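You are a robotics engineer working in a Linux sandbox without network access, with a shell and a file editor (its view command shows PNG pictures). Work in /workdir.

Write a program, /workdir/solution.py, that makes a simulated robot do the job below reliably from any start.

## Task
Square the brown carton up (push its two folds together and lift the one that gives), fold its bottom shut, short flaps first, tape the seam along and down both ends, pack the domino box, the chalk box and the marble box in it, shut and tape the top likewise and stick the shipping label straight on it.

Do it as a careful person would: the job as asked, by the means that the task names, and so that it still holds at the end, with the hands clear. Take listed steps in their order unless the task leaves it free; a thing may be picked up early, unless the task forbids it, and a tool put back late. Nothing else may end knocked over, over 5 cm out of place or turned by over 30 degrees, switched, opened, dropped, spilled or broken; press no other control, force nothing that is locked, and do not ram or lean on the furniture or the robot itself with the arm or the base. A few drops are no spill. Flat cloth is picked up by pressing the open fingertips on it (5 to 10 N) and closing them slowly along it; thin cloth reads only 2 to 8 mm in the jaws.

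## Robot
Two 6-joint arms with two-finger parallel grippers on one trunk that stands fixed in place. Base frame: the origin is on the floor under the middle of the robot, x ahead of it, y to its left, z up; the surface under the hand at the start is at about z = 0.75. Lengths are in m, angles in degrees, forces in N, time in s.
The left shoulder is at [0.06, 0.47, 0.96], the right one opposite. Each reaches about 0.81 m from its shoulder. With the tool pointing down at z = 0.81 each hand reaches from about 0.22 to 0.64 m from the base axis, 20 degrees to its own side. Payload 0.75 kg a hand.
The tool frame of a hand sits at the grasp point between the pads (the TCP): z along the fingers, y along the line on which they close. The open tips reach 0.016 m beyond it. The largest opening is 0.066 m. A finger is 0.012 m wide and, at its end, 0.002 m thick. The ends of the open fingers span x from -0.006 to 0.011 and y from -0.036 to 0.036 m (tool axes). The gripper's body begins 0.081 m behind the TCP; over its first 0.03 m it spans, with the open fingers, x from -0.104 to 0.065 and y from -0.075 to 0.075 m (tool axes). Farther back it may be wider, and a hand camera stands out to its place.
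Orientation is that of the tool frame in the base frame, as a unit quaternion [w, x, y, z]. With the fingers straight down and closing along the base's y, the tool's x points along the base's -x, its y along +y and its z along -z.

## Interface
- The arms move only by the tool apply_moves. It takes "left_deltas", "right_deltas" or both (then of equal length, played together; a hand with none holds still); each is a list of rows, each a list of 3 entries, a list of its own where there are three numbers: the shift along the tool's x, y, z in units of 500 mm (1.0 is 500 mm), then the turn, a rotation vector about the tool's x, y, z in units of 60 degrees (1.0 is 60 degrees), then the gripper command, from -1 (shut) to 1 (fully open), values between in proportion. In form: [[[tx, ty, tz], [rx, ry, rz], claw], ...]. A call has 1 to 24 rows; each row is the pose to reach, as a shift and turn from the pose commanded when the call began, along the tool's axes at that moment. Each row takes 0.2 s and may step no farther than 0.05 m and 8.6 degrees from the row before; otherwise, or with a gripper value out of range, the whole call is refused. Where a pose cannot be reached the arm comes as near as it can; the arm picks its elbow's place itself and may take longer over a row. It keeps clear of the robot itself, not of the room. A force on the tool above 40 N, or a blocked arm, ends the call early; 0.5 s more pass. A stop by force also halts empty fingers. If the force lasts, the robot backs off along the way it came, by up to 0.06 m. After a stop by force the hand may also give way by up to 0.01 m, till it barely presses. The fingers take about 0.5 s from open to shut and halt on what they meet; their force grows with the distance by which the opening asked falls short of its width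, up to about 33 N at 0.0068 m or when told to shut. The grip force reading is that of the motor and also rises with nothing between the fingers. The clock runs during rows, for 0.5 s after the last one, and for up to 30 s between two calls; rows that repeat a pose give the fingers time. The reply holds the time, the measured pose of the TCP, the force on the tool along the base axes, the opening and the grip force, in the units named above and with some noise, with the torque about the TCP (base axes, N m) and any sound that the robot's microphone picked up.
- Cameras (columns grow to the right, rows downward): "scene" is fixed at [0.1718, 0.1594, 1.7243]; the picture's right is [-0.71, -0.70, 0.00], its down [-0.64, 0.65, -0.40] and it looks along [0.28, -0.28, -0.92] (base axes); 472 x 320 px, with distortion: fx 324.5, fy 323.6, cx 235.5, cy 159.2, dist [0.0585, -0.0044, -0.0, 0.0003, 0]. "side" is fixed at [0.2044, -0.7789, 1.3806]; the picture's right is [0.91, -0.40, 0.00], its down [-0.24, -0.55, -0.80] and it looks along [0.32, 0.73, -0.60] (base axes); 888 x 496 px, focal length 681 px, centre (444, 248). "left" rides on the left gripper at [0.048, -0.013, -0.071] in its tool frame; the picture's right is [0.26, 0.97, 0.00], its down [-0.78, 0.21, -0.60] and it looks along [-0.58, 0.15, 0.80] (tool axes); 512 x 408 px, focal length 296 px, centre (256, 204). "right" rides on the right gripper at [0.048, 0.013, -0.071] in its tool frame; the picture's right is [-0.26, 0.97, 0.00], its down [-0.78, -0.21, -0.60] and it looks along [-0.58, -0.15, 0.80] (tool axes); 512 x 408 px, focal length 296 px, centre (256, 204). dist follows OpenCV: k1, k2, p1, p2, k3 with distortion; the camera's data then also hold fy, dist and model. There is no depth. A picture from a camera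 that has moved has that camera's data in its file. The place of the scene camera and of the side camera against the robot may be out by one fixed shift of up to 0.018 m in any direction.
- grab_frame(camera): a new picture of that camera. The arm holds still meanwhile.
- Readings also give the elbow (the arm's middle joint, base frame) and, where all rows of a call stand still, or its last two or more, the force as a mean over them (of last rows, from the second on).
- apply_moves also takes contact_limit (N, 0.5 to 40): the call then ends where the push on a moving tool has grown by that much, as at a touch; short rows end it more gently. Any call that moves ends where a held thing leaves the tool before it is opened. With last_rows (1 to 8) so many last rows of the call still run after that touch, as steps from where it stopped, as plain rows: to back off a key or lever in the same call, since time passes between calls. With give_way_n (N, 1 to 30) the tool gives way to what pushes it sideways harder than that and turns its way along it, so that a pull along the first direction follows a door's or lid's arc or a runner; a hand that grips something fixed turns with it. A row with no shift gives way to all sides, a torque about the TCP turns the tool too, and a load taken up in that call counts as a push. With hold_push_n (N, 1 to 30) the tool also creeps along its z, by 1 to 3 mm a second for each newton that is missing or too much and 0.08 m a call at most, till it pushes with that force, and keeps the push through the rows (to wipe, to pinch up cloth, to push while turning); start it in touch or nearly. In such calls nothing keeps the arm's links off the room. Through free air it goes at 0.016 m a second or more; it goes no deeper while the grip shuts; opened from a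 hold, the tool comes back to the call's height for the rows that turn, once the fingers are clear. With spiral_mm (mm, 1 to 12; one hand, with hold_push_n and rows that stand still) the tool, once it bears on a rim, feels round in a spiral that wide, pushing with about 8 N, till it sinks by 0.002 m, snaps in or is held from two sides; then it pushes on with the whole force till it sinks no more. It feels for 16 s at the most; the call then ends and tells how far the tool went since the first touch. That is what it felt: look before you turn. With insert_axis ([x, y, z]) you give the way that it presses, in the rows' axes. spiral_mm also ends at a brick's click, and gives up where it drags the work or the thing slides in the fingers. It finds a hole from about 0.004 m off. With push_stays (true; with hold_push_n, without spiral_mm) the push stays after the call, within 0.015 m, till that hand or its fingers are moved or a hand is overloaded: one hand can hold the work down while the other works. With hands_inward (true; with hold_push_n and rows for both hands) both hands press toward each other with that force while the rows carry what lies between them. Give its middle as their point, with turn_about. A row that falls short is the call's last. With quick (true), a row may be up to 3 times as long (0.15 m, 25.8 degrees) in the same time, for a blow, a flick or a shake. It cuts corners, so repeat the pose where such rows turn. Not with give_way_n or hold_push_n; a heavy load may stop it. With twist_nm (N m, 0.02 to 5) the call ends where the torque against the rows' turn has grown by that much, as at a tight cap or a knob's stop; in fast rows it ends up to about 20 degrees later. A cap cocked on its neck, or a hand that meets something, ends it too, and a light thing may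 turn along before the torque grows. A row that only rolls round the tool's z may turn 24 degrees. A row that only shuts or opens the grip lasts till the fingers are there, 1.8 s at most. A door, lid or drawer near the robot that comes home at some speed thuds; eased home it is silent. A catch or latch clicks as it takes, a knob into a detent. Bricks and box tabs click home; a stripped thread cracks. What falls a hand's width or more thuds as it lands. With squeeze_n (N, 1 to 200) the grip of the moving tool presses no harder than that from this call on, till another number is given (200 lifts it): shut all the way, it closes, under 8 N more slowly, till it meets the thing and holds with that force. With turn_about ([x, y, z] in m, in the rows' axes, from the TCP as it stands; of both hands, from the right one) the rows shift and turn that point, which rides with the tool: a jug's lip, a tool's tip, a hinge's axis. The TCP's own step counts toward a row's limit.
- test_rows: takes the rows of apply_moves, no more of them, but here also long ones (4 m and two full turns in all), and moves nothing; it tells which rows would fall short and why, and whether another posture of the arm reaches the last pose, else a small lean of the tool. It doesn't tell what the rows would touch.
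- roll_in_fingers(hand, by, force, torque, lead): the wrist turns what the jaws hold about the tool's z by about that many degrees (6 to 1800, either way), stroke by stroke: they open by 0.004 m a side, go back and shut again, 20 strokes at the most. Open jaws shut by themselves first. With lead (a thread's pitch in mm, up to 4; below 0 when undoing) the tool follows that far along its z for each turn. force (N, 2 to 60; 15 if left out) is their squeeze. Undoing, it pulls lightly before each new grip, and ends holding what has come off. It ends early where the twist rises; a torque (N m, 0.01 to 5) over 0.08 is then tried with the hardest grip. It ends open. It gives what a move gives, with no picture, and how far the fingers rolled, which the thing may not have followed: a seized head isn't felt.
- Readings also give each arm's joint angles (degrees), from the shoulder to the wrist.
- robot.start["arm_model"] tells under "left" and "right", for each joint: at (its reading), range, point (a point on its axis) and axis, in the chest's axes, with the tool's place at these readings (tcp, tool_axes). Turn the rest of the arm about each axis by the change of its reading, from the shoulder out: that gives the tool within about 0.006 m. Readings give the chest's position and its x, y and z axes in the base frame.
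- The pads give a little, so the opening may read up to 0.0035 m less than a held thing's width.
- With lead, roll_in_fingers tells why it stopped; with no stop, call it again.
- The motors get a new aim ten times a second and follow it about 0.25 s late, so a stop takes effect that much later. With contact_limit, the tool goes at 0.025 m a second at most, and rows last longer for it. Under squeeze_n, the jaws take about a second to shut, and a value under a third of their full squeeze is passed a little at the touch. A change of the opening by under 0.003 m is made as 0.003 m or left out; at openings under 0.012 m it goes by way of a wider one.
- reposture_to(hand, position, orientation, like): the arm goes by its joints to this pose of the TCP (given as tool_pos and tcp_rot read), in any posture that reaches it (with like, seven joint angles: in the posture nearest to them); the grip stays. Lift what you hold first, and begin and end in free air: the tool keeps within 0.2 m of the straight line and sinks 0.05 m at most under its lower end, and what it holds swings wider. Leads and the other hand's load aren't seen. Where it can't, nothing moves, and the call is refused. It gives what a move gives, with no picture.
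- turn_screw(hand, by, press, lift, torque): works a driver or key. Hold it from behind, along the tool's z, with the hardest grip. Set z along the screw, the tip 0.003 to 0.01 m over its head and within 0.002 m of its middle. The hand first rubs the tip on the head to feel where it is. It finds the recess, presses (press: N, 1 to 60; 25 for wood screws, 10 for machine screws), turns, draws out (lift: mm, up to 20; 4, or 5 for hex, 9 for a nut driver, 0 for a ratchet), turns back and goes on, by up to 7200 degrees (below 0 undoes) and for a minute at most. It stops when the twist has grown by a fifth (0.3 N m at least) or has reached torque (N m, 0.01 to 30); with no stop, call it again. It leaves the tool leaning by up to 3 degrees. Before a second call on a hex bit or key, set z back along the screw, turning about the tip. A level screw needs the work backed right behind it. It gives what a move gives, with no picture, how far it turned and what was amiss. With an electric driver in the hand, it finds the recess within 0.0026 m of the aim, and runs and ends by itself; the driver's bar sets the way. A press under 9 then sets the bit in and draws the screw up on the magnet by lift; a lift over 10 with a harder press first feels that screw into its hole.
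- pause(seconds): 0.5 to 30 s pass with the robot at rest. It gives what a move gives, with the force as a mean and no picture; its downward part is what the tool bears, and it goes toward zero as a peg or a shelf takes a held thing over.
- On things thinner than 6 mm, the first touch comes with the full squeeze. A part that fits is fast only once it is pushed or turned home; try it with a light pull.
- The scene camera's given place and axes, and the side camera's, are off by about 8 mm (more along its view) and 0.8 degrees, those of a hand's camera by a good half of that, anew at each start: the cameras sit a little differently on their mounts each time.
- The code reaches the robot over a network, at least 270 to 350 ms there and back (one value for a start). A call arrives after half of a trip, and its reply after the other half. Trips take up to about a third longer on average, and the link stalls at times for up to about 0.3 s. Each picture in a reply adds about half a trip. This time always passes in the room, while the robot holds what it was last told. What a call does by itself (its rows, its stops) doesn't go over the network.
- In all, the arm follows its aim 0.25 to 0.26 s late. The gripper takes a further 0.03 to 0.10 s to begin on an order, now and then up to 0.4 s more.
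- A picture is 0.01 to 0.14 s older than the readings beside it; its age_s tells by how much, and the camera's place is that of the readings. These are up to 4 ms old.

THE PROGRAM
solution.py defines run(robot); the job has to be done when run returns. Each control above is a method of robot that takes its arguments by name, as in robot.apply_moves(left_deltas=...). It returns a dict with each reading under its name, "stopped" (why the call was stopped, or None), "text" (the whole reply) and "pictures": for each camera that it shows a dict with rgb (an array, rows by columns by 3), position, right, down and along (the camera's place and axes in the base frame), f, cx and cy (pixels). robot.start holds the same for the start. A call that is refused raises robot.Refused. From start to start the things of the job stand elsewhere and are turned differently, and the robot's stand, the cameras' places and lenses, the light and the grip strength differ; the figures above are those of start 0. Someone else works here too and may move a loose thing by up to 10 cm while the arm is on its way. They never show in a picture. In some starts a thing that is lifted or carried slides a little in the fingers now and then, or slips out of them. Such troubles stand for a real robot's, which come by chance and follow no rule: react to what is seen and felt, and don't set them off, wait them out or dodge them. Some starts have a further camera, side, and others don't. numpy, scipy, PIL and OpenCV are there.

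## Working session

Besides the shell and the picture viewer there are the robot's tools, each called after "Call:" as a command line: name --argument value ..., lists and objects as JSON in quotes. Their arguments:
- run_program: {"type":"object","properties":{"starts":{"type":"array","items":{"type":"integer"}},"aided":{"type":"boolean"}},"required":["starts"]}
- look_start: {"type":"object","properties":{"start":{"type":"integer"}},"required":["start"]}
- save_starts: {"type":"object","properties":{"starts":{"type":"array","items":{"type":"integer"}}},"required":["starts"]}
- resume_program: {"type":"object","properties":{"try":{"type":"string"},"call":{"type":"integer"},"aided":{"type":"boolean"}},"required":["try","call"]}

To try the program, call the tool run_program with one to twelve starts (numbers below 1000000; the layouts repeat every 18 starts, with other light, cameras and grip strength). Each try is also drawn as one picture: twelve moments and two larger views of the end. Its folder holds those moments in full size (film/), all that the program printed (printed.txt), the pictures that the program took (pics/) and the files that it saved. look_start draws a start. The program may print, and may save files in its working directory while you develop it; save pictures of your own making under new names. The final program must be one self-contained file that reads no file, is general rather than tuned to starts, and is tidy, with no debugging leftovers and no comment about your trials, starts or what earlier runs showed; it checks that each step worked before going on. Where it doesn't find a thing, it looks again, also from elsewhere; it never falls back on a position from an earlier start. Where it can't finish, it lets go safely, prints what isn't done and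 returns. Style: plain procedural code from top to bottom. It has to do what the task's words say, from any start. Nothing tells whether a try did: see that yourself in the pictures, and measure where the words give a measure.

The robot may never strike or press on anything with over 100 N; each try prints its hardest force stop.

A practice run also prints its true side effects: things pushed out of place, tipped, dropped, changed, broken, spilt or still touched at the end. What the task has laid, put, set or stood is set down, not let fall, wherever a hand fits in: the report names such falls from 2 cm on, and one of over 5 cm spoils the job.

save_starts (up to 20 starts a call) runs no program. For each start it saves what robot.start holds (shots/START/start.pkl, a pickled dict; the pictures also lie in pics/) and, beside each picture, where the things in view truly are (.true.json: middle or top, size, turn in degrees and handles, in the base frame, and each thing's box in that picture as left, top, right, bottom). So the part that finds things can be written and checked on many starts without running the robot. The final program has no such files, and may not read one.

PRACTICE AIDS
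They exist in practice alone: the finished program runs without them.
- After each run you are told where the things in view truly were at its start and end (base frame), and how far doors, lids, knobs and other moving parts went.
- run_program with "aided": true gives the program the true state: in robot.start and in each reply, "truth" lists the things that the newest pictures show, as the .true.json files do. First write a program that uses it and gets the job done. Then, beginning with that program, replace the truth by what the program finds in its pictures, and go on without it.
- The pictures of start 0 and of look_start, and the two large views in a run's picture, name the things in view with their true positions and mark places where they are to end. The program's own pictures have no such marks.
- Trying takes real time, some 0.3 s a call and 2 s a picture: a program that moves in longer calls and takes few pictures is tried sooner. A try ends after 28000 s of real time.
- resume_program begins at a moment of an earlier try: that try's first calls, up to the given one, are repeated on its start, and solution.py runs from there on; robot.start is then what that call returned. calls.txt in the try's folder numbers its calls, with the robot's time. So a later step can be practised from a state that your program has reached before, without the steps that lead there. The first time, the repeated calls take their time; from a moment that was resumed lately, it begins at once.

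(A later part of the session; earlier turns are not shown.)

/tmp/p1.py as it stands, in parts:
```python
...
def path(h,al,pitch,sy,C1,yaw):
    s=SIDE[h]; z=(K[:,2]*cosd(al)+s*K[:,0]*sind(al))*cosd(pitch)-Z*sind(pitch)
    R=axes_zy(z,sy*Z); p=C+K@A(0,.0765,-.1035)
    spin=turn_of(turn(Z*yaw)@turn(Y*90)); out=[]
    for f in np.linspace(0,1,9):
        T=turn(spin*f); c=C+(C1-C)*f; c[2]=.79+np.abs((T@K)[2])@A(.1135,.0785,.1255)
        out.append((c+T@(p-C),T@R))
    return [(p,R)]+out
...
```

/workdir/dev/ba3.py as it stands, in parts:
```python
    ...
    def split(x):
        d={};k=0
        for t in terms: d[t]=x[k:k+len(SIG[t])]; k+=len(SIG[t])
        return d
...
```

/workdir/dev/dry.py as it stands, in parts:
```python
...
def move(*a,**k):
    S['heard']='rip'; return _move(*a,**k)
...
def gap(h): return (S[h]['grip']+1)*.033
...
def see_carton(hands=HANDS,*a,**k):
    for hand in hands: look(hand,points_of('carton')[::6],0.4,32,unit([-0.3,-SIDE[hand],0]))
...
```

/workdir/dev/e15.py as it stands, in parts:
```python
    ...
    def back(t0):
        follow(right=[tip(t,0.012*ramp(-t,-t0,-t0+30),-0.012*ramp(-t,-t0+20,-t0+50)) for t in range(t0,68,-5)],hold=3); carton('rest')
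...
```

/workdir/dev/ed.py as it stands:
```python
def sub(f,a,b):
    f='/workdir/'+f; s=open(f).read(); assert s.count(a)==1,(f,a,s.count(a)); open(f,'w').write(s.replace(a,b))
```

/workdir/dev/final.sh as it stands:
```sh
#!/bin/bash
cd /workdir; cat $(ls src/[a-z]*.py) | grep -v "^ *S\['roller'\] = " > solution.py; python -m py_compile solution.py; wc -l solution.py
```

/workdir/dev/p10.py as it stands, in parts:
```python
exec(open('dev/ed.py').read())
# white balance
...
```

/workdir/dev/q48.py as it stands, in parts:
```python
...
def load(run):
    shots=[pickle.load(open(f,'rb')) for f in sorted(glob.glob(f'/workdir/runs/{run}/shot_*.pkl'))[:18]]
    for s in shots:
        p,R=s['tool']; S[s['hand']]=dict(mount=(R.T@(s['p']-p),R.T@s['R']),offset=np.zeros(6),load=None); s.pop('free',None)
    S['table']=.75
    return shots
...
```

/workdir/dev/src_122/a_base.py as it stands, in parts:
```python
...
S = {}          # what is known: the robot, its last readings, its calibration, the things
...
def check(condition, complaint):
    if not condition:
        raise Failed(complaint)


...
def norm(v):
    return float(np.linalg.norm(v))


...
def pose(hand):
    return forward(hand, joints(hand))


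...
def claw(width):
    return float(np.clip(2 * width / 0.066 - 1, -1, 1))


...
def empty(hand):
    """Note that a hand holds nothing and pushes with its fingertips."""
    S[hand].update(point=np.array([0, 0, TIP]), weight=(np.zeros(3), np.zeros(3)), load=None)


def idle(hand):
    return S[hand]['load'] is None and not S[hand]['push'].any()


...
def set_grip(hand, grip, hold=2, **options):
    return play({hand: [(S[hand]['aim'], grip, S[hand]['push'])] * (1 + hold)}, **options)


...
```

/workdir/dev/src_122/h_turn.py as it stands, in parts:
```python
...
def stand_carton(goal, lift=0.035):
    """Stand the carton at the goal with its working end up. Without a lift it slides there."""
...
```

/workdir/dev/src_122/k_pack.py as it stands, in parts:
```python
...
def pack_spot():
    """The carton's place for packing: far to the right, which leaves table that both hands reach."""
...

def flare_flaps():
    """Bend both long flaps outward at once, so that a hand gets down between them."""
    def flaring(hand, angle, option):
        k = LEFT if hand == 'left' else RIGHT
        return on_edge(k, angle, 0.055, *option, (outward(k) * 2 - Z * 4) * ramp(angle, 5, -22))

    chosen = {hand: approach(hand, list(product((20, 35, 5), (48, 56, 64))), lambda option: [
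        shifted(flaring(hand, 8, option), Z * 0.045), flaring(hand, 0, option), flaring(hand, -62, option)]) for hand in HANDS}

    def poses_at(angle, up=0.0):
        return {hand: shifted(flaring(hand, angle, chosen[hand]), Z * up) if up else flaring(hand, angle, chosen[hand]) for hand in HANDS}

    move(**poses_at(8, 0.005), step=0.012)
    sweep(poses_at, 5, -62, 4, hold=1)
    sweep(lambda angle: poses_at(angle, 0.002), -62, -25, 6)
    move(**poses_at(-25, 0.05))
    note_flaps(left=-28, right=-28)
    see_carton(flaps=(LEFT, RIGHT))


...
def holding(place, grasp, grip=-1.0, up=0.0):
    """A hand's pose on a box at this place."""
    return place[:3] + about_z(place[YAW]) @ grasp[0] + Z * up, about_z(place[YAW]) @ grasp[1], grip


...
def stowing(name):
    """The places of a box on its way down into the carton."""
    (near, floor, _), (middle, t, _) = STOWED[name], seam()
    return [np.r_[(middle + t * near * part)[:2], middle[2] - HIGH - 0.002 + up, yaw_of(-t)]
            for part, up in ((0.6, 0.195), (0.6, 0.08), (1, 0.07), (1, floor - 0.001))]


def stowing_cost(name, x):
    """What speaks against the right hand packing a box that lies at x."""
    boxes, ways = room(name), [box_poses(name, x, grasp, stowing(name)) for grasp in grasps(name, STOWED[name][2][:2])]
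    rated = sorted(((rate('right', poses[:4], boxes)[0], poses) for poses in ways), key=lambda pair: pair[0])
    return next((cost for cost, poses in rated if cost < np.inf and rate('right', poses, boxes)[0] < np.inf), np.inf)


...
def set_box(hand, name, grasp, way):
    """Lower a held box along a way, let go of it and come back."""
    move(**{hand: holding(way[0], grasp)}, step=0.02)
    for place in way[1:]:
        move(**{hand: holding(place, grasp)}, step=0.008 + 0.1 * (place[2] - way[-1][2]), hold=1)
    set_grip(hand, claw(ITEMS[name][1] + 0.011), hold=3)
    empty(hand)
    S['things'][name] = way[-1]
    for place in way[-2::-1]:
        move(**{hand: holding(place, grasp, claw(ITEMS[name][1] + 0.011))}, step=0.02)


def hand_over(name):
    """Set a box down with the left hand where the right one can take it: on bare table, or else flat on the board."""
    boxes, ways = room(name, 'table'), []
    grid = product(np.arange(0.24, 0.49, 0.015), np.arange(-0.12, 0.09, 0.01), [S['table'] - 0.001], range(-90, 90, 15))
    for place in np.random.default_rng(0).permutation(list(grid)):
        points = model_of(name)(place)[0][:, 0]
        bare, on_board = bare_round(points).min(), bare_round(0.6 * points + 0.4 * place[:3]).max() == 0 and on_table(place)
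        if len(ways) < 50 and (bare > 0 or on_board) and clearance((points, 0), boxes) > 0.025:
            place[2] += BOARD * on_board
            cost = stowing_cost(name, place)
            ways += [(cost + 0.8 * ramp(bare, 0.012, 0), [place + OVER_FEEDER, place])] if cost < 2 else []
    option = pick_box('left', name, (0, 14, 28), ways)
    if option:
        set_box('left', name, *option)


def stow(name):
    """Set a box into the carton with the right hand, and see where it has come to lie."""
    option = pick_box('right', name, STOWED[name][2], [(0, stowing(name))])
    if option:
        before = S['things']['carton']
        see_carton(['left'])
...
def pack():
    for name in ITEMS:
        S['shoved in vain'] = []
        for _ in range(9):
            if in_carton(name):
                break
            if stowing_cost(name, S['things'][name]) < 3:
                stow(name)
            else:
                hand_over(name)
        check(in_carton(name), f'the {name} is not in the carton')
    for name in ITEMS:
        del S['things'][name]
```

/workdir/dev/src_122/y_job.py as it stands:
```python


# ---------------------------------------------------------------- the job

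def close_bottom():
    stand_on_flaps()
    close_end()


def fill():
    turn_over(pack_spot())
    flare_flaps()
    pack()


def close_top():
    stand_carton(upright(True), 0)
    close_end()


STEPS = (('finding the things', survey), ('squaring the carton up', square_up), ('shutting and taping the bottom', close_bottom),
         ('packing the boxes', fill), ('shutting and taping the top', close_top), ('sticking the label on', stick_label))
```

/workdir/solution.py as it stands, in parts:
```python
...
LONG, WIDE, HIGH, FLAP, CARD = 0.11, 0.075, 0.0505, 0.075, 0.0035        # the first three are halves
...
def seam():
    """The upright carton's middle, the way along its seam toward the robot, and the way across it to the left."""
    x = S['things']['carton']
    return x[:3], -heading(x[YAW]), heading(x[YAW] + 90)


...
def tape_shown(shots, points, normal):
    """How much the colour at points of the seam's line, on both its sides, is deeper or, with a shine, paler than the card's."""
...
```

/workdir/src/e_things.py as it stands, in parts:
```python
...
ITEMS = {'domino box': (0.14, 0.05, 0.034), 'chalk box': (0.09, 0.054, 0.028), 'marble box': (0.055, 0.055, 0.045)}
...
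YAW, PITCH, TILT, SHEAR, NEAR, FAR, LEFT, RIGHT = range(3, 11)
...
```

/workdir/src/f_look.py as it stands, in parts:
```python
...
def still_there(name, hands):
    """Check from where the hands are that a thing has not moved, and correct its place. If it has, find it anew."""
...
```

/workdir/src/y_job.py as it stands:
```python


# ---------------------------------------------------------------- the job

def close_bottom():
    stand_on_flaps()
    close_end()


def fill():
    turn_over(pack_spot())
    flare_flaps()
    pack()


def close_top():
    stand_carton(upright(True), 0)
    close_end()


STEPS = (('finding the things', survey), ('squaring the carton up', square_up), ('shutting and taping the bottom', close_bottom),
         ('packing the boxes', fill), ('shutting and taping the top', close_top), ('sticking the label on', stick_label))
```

```bash
cd /workdir; python - <<'E'
exec(open('dev/ed.py').read())
sub('src/k_pack.py','''    """Lower a held box along a way, let go of it and come back."""
    move(**{hand: holding(way[0], grasp)}, step=0.02)
    for place in way[1:]:
        move(**{hand: holding(place, grasp)}, step=0.008 + 0.1 * (place[2] - way[-1][2]), hold=1)
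    set_grip(hand, claw(ITEMS[name][1] + 0.011), hold=3)
    empty(hand)
    S['things'][name] = way[-1]
    for place in way[-2::-1]:
        move(**{hand: holding(place, grasp, claw(ITEMS[name][1] + 0.011))}, step=0.02)
''','''    """Lower a held box along a way, let go of it and come back. False, with the box still held, if it does not get down."""
    move(**{hand: holding(way[0], grasp)}, step=0.02)
    for k, place in enumerate(way[1:]):
        move(**{hand: holding(place, grasp)}, step=0.008 + 0.1 * (place[2] - way[-1][2]), hold=1)
        if norm(pose(hand)[0] - holding(place, grasp)[0]) > 0.018 and gap(hand) > 0.001:
            break
    else:
        set_grip(hand, claw(ITEMS[name][1] + 0.011), hold=3)
        empty(hand)
        S['things'][name] = way[-1]
    for place in way[k::-1]:
        move(**{hand: holding(place, grasp, S[hand]['grip'])}, step=0.02)
    return idle(hand)
''')
sub('src/k_pack.py','''    if option:
        set_box('left', name, *option)
''','''    if option:
        check(any(set_box('left', name, *option) for _ in range(2)), f'the {name} does not get down on the table')
''')
sub('src/k_pack.py','''    if option:
        before = S['things']['carton']
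        see_carton(['left'])
        if norm(S['things']['carton'][:2] - before[:2]) < 0.008:
            S['things']['carton'] = before
        set_box('right', name, option[0], stowing(name))
        still_there('carton', ['right'])
        still_there(name, ['right'])
''','''    for _ in range(3 if option else 0):
        before = S['things']['carton']
        see_carton(['left'])
        if norm(S['things']['carton'][:2] - before[:2]) < 0.008:
            S['things']['carton'] = before
        if set_box('right', name, option[0], stowing(name)):
            still_there('carton', ['right'])
            still_there(name, ['right'])
            break
    check(idle('right'), f'the {name} does not get down into the carton')
''')
sub('src/k_pack.py','''            if stowing_cost(name, S['things'][name]) < 3:
                stow(name)''','''            if norm(S['things']['carton'][:2] - pack_spot()[:2]) > 0.05:
                stand_carton(pack_spot(), 0)
            if S['things']['carton'][LEFT:RIGHT + 1].max() > -18:
                flare_flaps()
            if stowing_cost(name, S['things'][name]) < 3:
                stow(name)''')
sub('src/y_job.py','''    flare_flaps()
''','')
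E
cat dev/dry.py | head -60; cat dev/e72.py | tail -20
```

```text
# dry.py eN.py run:mark [run:mark ...] [-v] : runs stages() of an experiment on a kinematic mock
import sys,os,traceback,builtins
exec(open('/workdir/dev/u.py').read())
os.makedirs('/tmp/dry',exist_ok=True); os.chdir('/tmp/dry')
exec(open('/workdir/dev/dbg.py').read()); exec(open('/workdir/dev/'+sys.argv[1]).read())
V='-v' in sys.argv; say=builtins.print
def where(): return '>'.join('%s:%d'%(x.name,x.lineno) for x in traceback.extract_stack()[:-2] if x.filename=='<string>' and x.name not in('<module>','follow','move','sweep','shift','swing_joints','stages','travel','move_exactly'))
def play(tracks,**o):
    worst={}; q5=99; lim=99; parts={n:shape_at(n)[1] for n in S['things'] if n!='carton' and n not in IGNORE}; parts['trunk']=TRUNK
    for k in range(max(map(len,tracks.values()))):
        for h,tr in tracks.items(): S[h]['aim'],S[h]['grip'],S[h]['push']=tr[min(k,len(tr)-1)]
        B={h:body(h,S[h]['aim'],S[h]['grip']) for h in HANDS}
        for h in tracks:
            q=S[h]['aim']; q5=min(q5,abs(q[4])); lim=min(lim,(q-LIMITS[:,0]).min(),(LIMITS[:,1]-q).min(),q[2]-20)
            for n,b in parts.items(): worst[h[0]+':'+n]=min(worst.get(h[0]+':'+n,9),clearance(B[h],b))
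        worst['arms']=min(worst.get('arms',9),apart(*B.values()))
    DBG['t']=DBG.get('t',0)+max(map(len,tracks.values()))*.2+1
    bad=' '.join('%s=%.0f'%(k,v*1000) for k,v in worst.items() if v<0.012)+(' q5=%.0f'%q5 if q5<17 and 'travel' not in str(traceback.extract_stack()) else '')+(' lim=%.0f'%lim if lim<6 else '')
    flip=len(tracks)==1 and 'swing_joints' in str(traceback.extract_stack()) and q5<17
    if flip and not V and bad.strip().startswith('q5'): return True
    if 'worst' in DBG:
        for k,v in [(k,v*1000) for k,v in worst.items()]+[('q5',99 if flip else q5),('lim',lim)]:
            if v<DBG['worst'].get(k,(25,))[0]: DBG['worst'][k]=(v,where().split('>')[-1])
    elif bad.strip() or V: say('   ',where(),bad,[np.round(S[h]['aim']).astype(int).tolist() for h in tracks])
    return True
IGNORE=set()
def call(n,**k): return S['read']
GRASP=float(os.environ.get('GRASP',33))
_move=move
def move(*a,**k):
    S['heard']='rip'; return _move(*a,**k)
def joints(h): return S[h]['aim']
def gap(h): return (S[h]['grip']+1)*.033
def sync(h): pass
def reposture(h,q,c): S[h]["aim"]=q
def picture(h): return None
def see_carton_again(shots): pass
def see_carton(hands=HANDS,*a,**k):
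    for hand in hands: look(hand,points_of('carton')[::6],0.4,32,unit([-0.3,-SIDE[hand],0]))
def locate(name,shots): return True
rep=side=scene=mark=lambda *a,**k:None
if os.path.exists('/workdir/dev/mocks.py'): exec(open('/workdir/dev/mocks.py').read())
for arg in sys.argv[2:]:
    if arg[0]=='-': continue
    r,m=arg.split(':'); S.clear(); state(r,m); patch_view(); S['bare']=np.minimum(S['bare'],np.maximum(CELLS[...,0]-S['things']['stand'][0]+TABLE_BEFORE_STAND,0)); S['read']=dict(S.get('read',{}),right_grasp_force=GRASP); DBG['t']=0; t0=time.process_time(); say(r)
    try: stages(); say('    ok, robot time %.0f cpu %.0f'%(DBG['t'],time.process_time()-t0))
    except Failed as e: say('    FAILED',[(x.name,x.lineno) for x in traceback.extract_tb(e.__traceback__)][2:],e)
_route=route
def route(hand,goal,grip,*a):
    r=_route(hand,goal,grip,*a)
    if r is None: say('  NOWAY',hand,np.round(goal),a,where()[-60:])
    return r
def stages():
    DBG['worst']={}
    for n,s in STEPS[1:]: s()
```

```bash
cd /workdir; sed -i 's/holding(place, grasp)\[0\]) > 0.018 and gap/holding(place, grasp)[0]) > 0.038 and gap/' src/k_pack.py; cat dev/mocks.py; export OMP_NUM_THREADS=1 OPENBLAS_NUM_THREADS=1; A=($(cat dev/all.txt)); echo ${#A[@]}; (timeout 550 python dev/dry.py e72.py ${A[@]:0:5} > /tmp/d1.txt 2>&1) & timeout 550 python dev/dry.py e72.py ${A[@]:5:5} > /tmp/d2.txt 2>&1; wait; cat /tmp/d1.txt /tmp/d2.txt | paste - - | cut -c1-200
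```

```text
DRY=True
def still_there(name,hands): return True
_gap=gap
def gap(h):
    st=str(traceback.extract_stack())
    if S[h]['grip']>-1 or sys._getframe(1).f_code.co_name in('body','situated'): return _gap(h)
    if 'pick_box' in st or 'set_box' in st:
        f=sys._getframe()
        while f.f_code.co_name not in('pick_box','set_box'): f=f.f_back
        return ITEMS[f.f_locals['name']][1]
    return 0.02 if 'gun' not in S['things'] else 0.003
if 'flare_flaps' in globals():
    _flare=flare_flaps
    def flare_flaps(): _flare(); note_flaps(left=-25,right=-25)
    _set_box=set_box
    def set_box(h,name,grasp,way): say('      ',h,name,np.round(way[-1],3),'lean %.0f'%np.degrees(np.arccos(-grasp[1][2,2])),'camera %.0f'%grasp[1][0,0]); _set_box(h,name,grasp,way)
    _pick=pick_box
    def pick_box(h,name,*a): IGNORE.add(name); return _pick(h,name,*a)
def seen_grasp(h,name,g): return g
def see_label(*a): return A(0.001,0.003,2)
def taped(): return True
def see_gun(*a): S['right']['shut']=gap('right')
def folds_give(*a): return True
_see=see_carton
def see_carton(hands=HANDS,*a,**k):
    _see([h for h in hands if idle(h)])
    if S['things']['carton'][TILT]>45:
        s=look(hands[-1],points_of('carton')[::6],0.36,60,-X); p,R=forward('right',S['right']['aim']); c=p+R@S['right']['mount'][0]; d=c-S['things']['carton'][:3]
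        pass
def see_roller(): S['roller']=(0,0)
18
101_start54	       left domino box [ 0.3   -0.03   0.749 45.   ] lean 0 camera 1
       left domino box [ 0.3   -0.03   0.749 45.   ] lean 0 camera 1	    FAILED [('fill', 12), ('pack', 224), ('hand_over', 187), ('check', 25)] the domino box does not get down on the table
101_start55	       left domino box [ 0.285  0.01   0.748 45.   ] lean 0 camera -1
       left domino box [ 0.285  0.01   0.748 45.   ] lean 0 camera -1	    FAILED [('fill', 12), ('pack', 224), ('hand_over', 187), ('check', 25)] the domino box does not get down on the table
101_start56	       left domino box [  0.33   -0.03    0.752 -15.   ] lean 0 camera 1
       left domino box [  0.33   -0.03    0.752 -15.   ] lean 0 camera 1	    FAILED [('fill', 12), ('pack', 224), ('hand_over', 187), ('check', 25)] the domino box does not get down on the table
101_start57	       left domino box [ 0.33 -0.01  0.75 75.  ] lean 0 camera -1
       left domino box [ 0.33 -0.01  0.75 75.  ] lean 0 camera -1	    FAILED [('fill', 12), ('pack', 224), ('hand_over', 187), ('check', 25)] the domino box does not get down on the table
098_start40	       left domino box [  0.33   -0.06    0.751 -90.   ] lean 14 camera 1
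       left domino box [  0.33   -0.06    0.751 -90.   ] lean 14 camera 1	    FAILED [('fill', 12), ('pack', 224), ('hand_over', 187), ('check', 25)] the domino box does not get down on the table
101_start59	       left domino box [ 0.39  -0.05   0.752  0.   ] lean 28 camera -1
       left domino box [ 0.39  -0.05   0.752  0.   ] lean 28 camera -1	    FAILED [('fill', 12), ('pack', 224), ('hand_over', 187), ('check', 25)] the domino box does not get down on the table
101_start60	       left domino box [  0.315  -0.03    0.75  -15.   ] lean 0 camera 1
       left domino box [  0.315  -0.03    0.75  -15.   ] lean 0 camera 1	    FAILED [('fill', 12), ('pack', 224), ('hand_over', 187), ('check', 25)] the domino box does not get down on the table
098_start43	       left domino box [  0.345  -0.01    0.751 -30.   ] lean 0 camera 1
       left domino box [  0.345  -0.01    0.751 -30.   ] lean 0 camera 1	    FAILED [('fill', 12), ('pack', 224), ('hand_over', 187), ('check', 25)] the domino box does not get down on the table
101_start44	       left domino box [ 0.33 -0.01  0.75 75.  ] lean 0 camera -1
       left domino box [ 0.33 -0.01  0.75 75.  ] lean 0 camera -1	    FAILED [('fill', 12), ('pack', 224), ('hand_over', 187), ('check', 25)] the domino box does not get down on the table
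101_start45	       left domino box [  0.285  -0.03    0.751 -90.   ] lean 14 camera -1
       left domino box [  0.285  -0.03    0.751 -90.   ] lean 14 camera -1	    FAILED [('fill', 12), ('pack', 224), ('hand_over', 187), ('check', 25)] the domino box does not get down on the table
```

```bash
cd /workdir; sed -i '/def set_box(h,name,grasp,way)/d' dev/mocks.py; export OMP_NUM_THREADS=1 OPENBLAS_NUM_THREADS=1; A=($(cat dev/all.txt)); (timeout 550 python dev/dry.py e72.py ${A[@]:0:4} > /tmp/d1.txt 2>&1) & timeout 550 python dev/dry.py e72.py ${A[@]:5:4} > /tmp/d2.txt 2>&1; wait; cat /tmp/d1.txt /tmp/d2.txt | paste - - | cut -c1-200; cat src/j_tape.py
```

```text
101_start54	    ok, robot time 1119 cpu 27
101_start55	    ok, robot time 1117 cpu 29
101_start56	    ok, robot time 1119 cpu 24
101_start57	    ok, robot time 1112 cpu 24
101_start59	    ok, robot time 1119 cpu 29
101_start60	    ok, robot time 1124 cpu 25
098_start43	    ok, robot time 1123 cpu 24
101_start44	    ok, robot time 1110 cpu 25


# ---------------------------------------------------------------- taping

GRIP = np.array([-0.083, -0.0255, 0.022])       # where the lying gun is gripped
NOSE = np.array([0.104, -0.067, 0])             # the corner on which it is tipped up
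GUN_MIDDLE = np.array([-0.01, -0.017, 0.029])
GUN_WAY = np.array([(-10, -12, 115, 90, 55, 130), (-5, -12, 115, 90, 20, 90), (0, -12, 90, 45, 16, 45), (0, -12, 74, 0, 16, 0),
                    (0, -12, 106, 0, -16, 0), (0, -12, 95, -85, -40, 88.0)])        # turns the wrist over, the gun on edge
GUN_LEAN = 8        # the hand leans on the handle so that its camera sees the handle's end
ROLL_FACE = np.array([0.0015, 0.003, 0.052])
GUN_EDGES = np.concatenate([        # what that camera sees of the held gun: the roll, the handle, its foot and the plate
    ring_edges(ROLL_FACE, 0.0556, 16, 165, 230), ring_edges(ROLL_FACE, 0.0392, 8, 165, 230),
    ring_edges((0.0017, 0.0029, 0.048), 0.0382, 7, 165, 225),
    line_edges((-0.0604, -0.0147, 0.0185), (-0.063, -0.0126, 0.0368), (-0.0692, -0.0138, 0.0407), (-0.1095, -0.0149, 0.0422), piece=0.005),
    line_edges((-0.1095, -0.0149, 0.0422), (-0.186, -0.0146, 0.042), piece=0.01),
    line_edges((-0.095, -0.0352, 0.03), (-0.178, -0.0353, 0.031), piece=0.01),
    line_edges((-0.191, -0.018, 0.0422), (-0.191, -0.033, 0.0418), piece=0.004),
    line_edges((-0.0575, -0.0138, 0.013), (-0.0575, -0.035, 0.013), piece=0.005),
    line_edges((-0.035, -0.0419, 0.0045), (-0.076, -0.0378, 0.0043), piece=0.005)])
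END, TOP = LONG + CARD + 0.012, HIGH + 0.014       # the roller's middle on an end wall and on the top
TAPE_PER_RIP = 0.03


def gun_axes(tilt, t):
    """The axes of the upright gun whose nose points down and by `tilt` toward t, the way that it tapes."""
    return axes_zx(np.cross(Z, t), t * sind(tilt) - Z * cosd(tilt))


def gun_in_hand(x):
    """The gun's place in the right hand when its handle is shifted by x[:3] and turned by x[3:] in the jaws."""
    R = turn(x[3:]) @ np.diag([1.0, -1, -1])
    return x[:3] - R @ GRIP, R


def hold_gun(x):
    """Note how the gun sits in the right hand."""
    p, R = gun_in_hand(x)
    S['right'].update(seat=x, held=(p, R), point=p + R @ ROLLER, load=p + SHAPES['gun'][0][::3, 0] @ R.T)


def amber(shot):
    """How well each pixel agrees with the tape's colour, which is deeper than the card's."""
    return coloured(shot, WOOD) * (cv2.cvtColor(shot['rgb'], cv2.COLOR_RGB2HSV)[..., 1] > 100)


def see_gun():
    """See how far the hanging gun has slid and swung in the jaws since it was last seen."""
    def model(x, edges=GUN_EDGES):
        at, axes = gun_in_hand(x)
        return moved((edges, []), p + R @ at, R @ axes)

    def off_colour(x):
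        radii = np.repeat((0.046, 0.053, 0.059, 0.066), 16)
        pixels = project(shot, model(x, ROLL_FACE + radii[:, None] * ([heading(a) for a in range(165, 229, 4)] * 4))[0])
        return np.abs(sample(tape, pixels)[:, 0] - (radii < 0.0556)) @ sample(free_view(shot), pixels)[:, 0]

    check(gap('right') > 0.015, 'the gun has slipped out of the hand')
    shot = dict(still_picture('right'), masks=[])
    p, R = shot['tool']
    tape = amber(shot)
    fits = [refine([shot], model, S['right']['seat'] + (slide, 0, deep, -1.5, -swung, 0), (0.0004, 0.0001, 0.0003, 0.2, 0.3, 0.15),
                   blurs=(4, 2.5, 1.6, 1)) for slide, deep, swung in product((-0.003, 0.003, 0.009), (-0.003, 0.001), (-1, 2, 5, 8))]
    x = max(fits, key=lambda fit: fit[2] - 1.5 * off_colour(fit[0]))[0]
    hold_gun(np.array([x[0] + 0.002, 0, x[2] + 0.002, 0, x[4], 0]))
    S['right']['shut'] = gap('right')


def see_roller():
    """See from the left hand, which holds the seam, how far the tape on the gun's roller is to one side. Make up for that."""
    (_, t, w), (p, R), shot = seam(), pose('right'), still_picture('left')
    line = np.arange(-90, 91) / 1000
    pixels = project(shot, p + R @ S['right']['point'] + t * 0.012 + line[:, None, None] * w + np.outer(np.arange(0, 0.021, 0.004), Z))
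    seen = sample(free_view(dict(shot, masks=shot['masks'][:2])), pixels)
    profile = ((sample(amber(shot), pixels) - 0.4) * seen).mean((1, 2))
    score = np.correlate(profile, np.r_[-np.ones(12), np.full(49, 0.5), -np.ones(12)], 'same') - 30 * np.abs(line)
    if score.max() > 8:
        hold_gun(S['right']['seat'] + np.r_[R.T @ w * line[np.argmax(score)], 0, 0, 0])
    S['roller'] = line[np.argmax(score)], score.max()


def with_gun(spot, point, axes):
    """The right hand's pose that brings a spot of the gun to a point."""
    p, R = S['right']['held']
    return (*placed(point, axes @ R.T, p + R @ spot), -1.0)


def tipping(x, roll, swing):
    """The right hand's poses from the gun lying at x to the gun in the air. It is too heavy to be lifted level."""
    flat, t = about_z(x[YAW]), heading(x[YAW] + 180 - swing)
    first, last, nose = flat @ turn(X * roll), gun_axes(-62, t), x[:3] + flat @ NOSE
    poses = [with_gun(GRIP, x[:3] + flat @ GRIP, first)]
    for _, axes in between((nose, first), (nose, last), 16):
        poses.append(with_gun(NOSE, nose + Z * 0.01 * np.sqrt(1 - axes[2, 2] ** 2), axes))
    return poses + between(poses[-1], with_gun(NOSE, nose + Z * 0.15, gun_axes(-72, t)), 6)


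def take_gun():
    """Pick the gun up and bring it over the table's far side. Gives where it lay and how it was taken."""
    def poses_of(option):
        poses = tipping(S['things']['gun'], *option)
        return [backed(poses[0], 0.1, 0.05)] + poses[::2]

    gripped = np.r_[np.zeros(4), GUN_LEAN, 0]
    options = [(abs(roll) / 20 + abs(swing - 30) / 60, (roll, swing)) for roll in (0, 6, 11) for swing in (0, 15, 30, 45, 60)]
    lay = []
    for _ in range(4):
        S['right']['held'] = gun_in_hand(gripped)
        option = reach_for('gun', 'right', lambda: options, poses_of)
        move(right=poses_of(option)[0])
        x = S['things'].pop('gun')
        poses = tipping(x, *option)
        lay.append((x, option))
        move(right=(*poses[0][:2], claw(0.05)), step=0.02, hold=1)
        set_grip('right', -1, hold=4, squeeze_n=200)
        hold_gun(gripped)
        S['right']['squeeze'] = max(S['read']['right_grasp_force'], 15)
        if 0.015 < gap('right') < 0.028 and carry('right', poses[1:17]):
            S['right']['weight'] = Z * 4.5, S['right']['held'][1] @ (GUN_MIDDLE - GRIP)
            if carry('right', poses[17:]):
                way = [S['right']['aim'], *(GUN_WAY if S['right']['aim'][4] > 0 else GUN_WAY[-1:])]
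                swing_joints('right', way[1:])
                return (*lay[0], way)
        empty('right')
        set_grip('right', claw(0.05))
        move(right=backed(aim('right'), 0.08, 0.05))
        S['things']['gun'] = x
        find('gun')
    raise Failed('the gun cannot be picked up')


def put_gun_back(x, option, way):
    swing_joints('right', way[::-1])
    poses = tipping(x, *option)[::-1]
    follow(right=poses[:7])
    empty('right')
    follow(right=poses[7:], hold=1)
    set_grip('right', claw(0.05), hold=3)
    S['things']['gun'] = x
    move(right=backed(poses[-1], 0.1, 0.05))


def rolling(near, up, tilt, push=0 * Z):
    """The right hand's pose with the gun's roller at this place from the carton's middle.

    A push across the gun prises the jaws apart and swings it to the left, and a trailing gun hangs to the right;
    the hand makes up for all that."""
    middle, t, w = seam()
    roller, (lift, bearing) = middle + t * near + w * (S['aside'] + 0.003 * (-50 < tilt < -20)) + Z * up, S['right']['weight']
    p, R, grip = with_gun(ROLLER, roller, gun_axes(tilt, t))
    strain = (np.cross(roller - p, push) + np.cross(R @ bearing, lift)) @ w / S['right']['squeeze']
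    twist = np.sign(strain) * np.interp(abs(strain), (0.02, 0.028, 0.035, 0.058), (0, 3, 8, 25))
    return p - w * 0.0003 * max(twist, 0), turn(w * twist) @ R, grip, push


def roll_to(near, up, tilt, push, step):
    """Roll to a place. The jaws' opening tells how far the gun has twisted in them; if that keeps the roller off, roll on."""
    middle, t, w = seam()
    target, way = rolling(near, up, tilt, push), unit(np.cross(w, push))
    for _ in range(3):
        move(right=target, step=step, hold=1)
        p, R = pose('right')
        twist = 3500 * (gap('right') - S['right']['shut']) * np.sign(push @ (t - Z / 2))
        miss = (middle + t * near + Z * up - p - turn(-w * twist) @ R @ S['right']['point']) @ way
        if abs(miss) < 0.017:
            return
        target = (target[0] + way * np.clip(0.7 * miss, -0.03, 0.03), *target[1:])


def roll_tape(first, last, push):
    """Roll between two places with a growing push, which is given back. Tape that takes is heard to come off the roll;
    till enough of it does, roll again, harder and to either side, since the carton may have swayed."""
    aside, rips = S['aside'], max(1, norm(np.subtract(last, first)[:2]) // TAPE_PER_RIP)
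    for harder, S['aside'] in ((1, aside), (1.2, aside + 0.01), (1.2, aside - 0.01), (1.45, aside)):
        if harder > 1:
            shift('right', unit(push) * -0.008)
            move(right=shifted(rolling(*first), unit(push) * -0.008), step=0.012)
        roll_to(*first, push * harder, 0.004)
        S['heard'] = ''
        roll_to(*last, push * harder * 1.16, 0.006)
        rips -= S['heard'].rpartition('snap')[2].count('rip')
        if rips <= 0:
            return push * harder * 1.16
    return None


def end_push():
    """The roller's push on the far end: enough for the tape to take, and little enough for the jaws."""
    return seam()[1] * np.clip(0.19 * S['right']['squeeze'], 4, 4.8)


def start_tape():
    """Roll the tape up the far end and lead it over the corner. It takes only on the seam's line; False if it does not."""
    swing_joints('right', [inverse('right', *rolling(-END + 0.04, 0.13, 10)[:2], near=GUN_WAY[-1])])
    for _ in range(2):
        see_gun()
        move(right=rolling(-END + 0.04, TOP + 0.04, 14), hold=1)
        see_roller()
        move(right=rolling(-END - 0.022, TOP + 0.03, 14), step=0.02)
        move(right=rolling(-END - 0.014, -0.006, 14), step=0.02, hold=1)
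        push = roll_tape((-END, -0.006, 14), (-END, 0.034, 14), end_push())
        if push is not None:
            move(right=rolling(-END, TOP - 0.014, 14, push * 1.04), step=0.006)
            move(right=rolling(-END - 0.004, TOP + 0.022, 14), step=0.008, hold=1)
            see_gun()
            move(right=rolling(-END, TOP + 0.024, 8), step=0.008)
            move(right=rolling(-END + 0.032, TOP + 0.016, -10), step=0.012, hold=1)
            see_roller()
            move(right=rolling(-END + 0.032, TOP + 0.012, -10), step=0.004)
            move(right=rolling(-END + 0.032, TOP, -10, -Z * 7.5), step=0.004, hold=1)
            longer = pose('right')[0][2] - aim('right')[0][2]
            hold_gun(S['right']['seat'] + np.eye(6)[0] * longer * (longer > 0.007))
            return True
        move(right=rolling(-END - 0.02, TOP + 0.05, 14), step=0.008)
    return False


def cut_tape():
    """Lead the tape round the near corner, roll down that end and tip the gun till its blade cuts."""
    roll_to(END, TOP, -40, S['right']['push'], 0.005)
    move(right=rolling(END + 0.008, TOP + 0.004, -43), step=0.008)
    move(right=rolling(END + 0.018, TOP, -54), step=0.012)
    move(right=rolling(END + 0.014, TOP - 0.036, -54), step=0.008, hold=1)
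    push = roll_tape((END, TOP - 0.035, -54), (END, -0.008, -54), -end_push())
    S['heard'] = ''
    for tilt in (-48, -42, -36, -30, -24):
        if push is not None and 'snap' not in S['heard']:
            move(right=rolling(END, -0.008, tilt, push * 0.9), step=0.008, hold=1)
    move(right=rolling(END + 0.04, 0, -30), step=0.008, hold=1)
    move(right=rolling(END + 0.02, 0.12, -25))


def lay_tape():
    """Roll the tape up the far end, along the seam and down the near end. The left hand lets go once the tape holds."""
    _, t, w = seam()
    if not start_tape() or roll_tape((-END + 0.032, TOP, -10), (-0.025, TOP, -18), -Z * 7.5) is None:
        return shift('right', Z * 0.1)
    lift_off('left', Z * 0.05 + w * 0.06 + t * 0.02)
    try:
        press('left', [pressing(0, 0.06, R) for R in from_left((9, 20, 32, -5), (49, 57))])
    except Failed:
        shift('right', Z * 0.1)
    else:
        roll_tape((-0.025, TOP, -18), (END - 0.028, TOP, -35), -Z * 7.5)
        cut_tape()
    lift_off('left', Z * 0.1 + w * 0.1)
    park('left')


def tape_shown(shots, points, normal):
    """How much the colour at points of the seam's line, on both its sides, is deeper or, with a shine, paler than the card's."""
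    spots = points[:, None, None] + np.outer((-0.052, -0.044, -0.007, 0.007, 0.044, 0.052), seam()[2])[:, None]
    best = np.zeros(len(points))
    for shot in shots:
        level, pixels = np.log(cv2.blur(shot['rgb'], (3, 3)).astype(np.float32) + 10), project(shot, spots[:, :, 0])
        depth = sample(level[..., 0] - level[..., 2], pixels)[..., 0]
        tape, card = depth[:, 2:4], depth[:, [0, 1, 4, 5]]
        seen = sample(free_view(shot), pixels).min((1, 2)) * (unit(shot['p'] - points.mean(0)) @ normal > 0.25)
        best = np.maximum(best, (seen > 0) * np.maximum(tape.min(1) - np.median(card, 1), card.min(1) - tape.max(1)))
    return best


def taped():
    """Whether the tape lies on all of the seam and down both ends."""
    shots = see_carton()
    middle, t, w = seam()
    for hand, out in (('left', t), ('right', -t)):
        points = middle + out * (LONG + CARD) + np.outer((0.022, 0.03, 0.038), Z)
        for lean, swing in ((50, 0), (38, 35), (60, -35)):
            shots.append(look(hand, np.vstack([points - w * 0.06, points + w * 0.06]), 0.25, lean, about_z(swing) @ out))
            if tape_shown(shots, points, out).min() > 0.12:
                break
        else:
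            return False
    return tape_shown(shots, middle + Z * (HIGH + 0.002) + np.outer(np.linspace(-0.1, 0.1, 21), t), Z).min() > 0.12


def tape_seam():
    """Tape the seam of the flaps that the left hand holds down, and again where the tape does not show all along."""
    for S['aside'] in (0, 0, 0.005, -0.005):
        if not S['left']['push'].any():
            hold_seam()
        see_carton(['right'])
        taken = take_gun()
        try:
            lay_tape()
        finally:
            put_gun_back(*taken)
        if not S['left']['push'].any() and taped():
            return
    raise Failed('the tape does not lie along all of the seam')


def close_end():
    """Fold the carton's upper end shut and tape it."""
    shut_flaps()
    tape_seam()
```

```bash
cd /workdir; cat > /tmp/t1.py <<'E'
exec(open('/workdir/dev/u.py').read())
E_,T_,P_=[],[],[]
for d in sorted(glob.glob('runs/11[3-9]_*')+glob.glob('runs/120_*')):
    if not os.path.exists(d+'/trace.txt'): continue
    for l in open(d+'/trace.txt'):
        end='taped>look>still_picture' in l; top='tape_seam>see_carton>look>still' in l
        if not(end or top): continue
        f=d+'/shot_%03d.pkl'%(int(l.split()[0])+1)
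        if not os.path.exists(f): continue
        s=pickle.load(open(f,'rb')); S['things']=s['things']; middle,t,w=seam()
        if end:
            out=t if s['hand']=='left' else -t
            E_.append(tape_shown([s],middle+out*(LONG+CARD)+np.outer((-.02,-.024,-.028),Z),out).min() if int(f[-7:-4])<300 else 0)
            P_.append(tape_shown([s],middle+out*(LONG+CARD)+np.outer((.022,.03,.038),Z),out).min())
        else: T_.append((tape_shown([s],middle+Z*(HIGH+.002)+np.outer(np.linspace(-.1,.1,21),t),Z)>.12).mean())
print(np.sort(E_)[-10:].round(2),np.sort(P_)[:10].round(2),np.sort(T_)[-10:].round(2),len(T_))
E
python /tmp/t1.py; bash dev/final.sh; wc -l solution.py; cp solution.py dev/final_v2.py; cp -r src dev/src_127
```

```text
[0.   0.   0.   0.   0.   0.   0.   0.   0.01 0.01] [0.   0.28 0.34 0.35 0.39 0.41 0.43 0.45 0.47 0.47] [0.   0.   0.   0.   0.   0.   0.   0.   0.   0.76] 49
2492 solution.py
2492 solution.py
```

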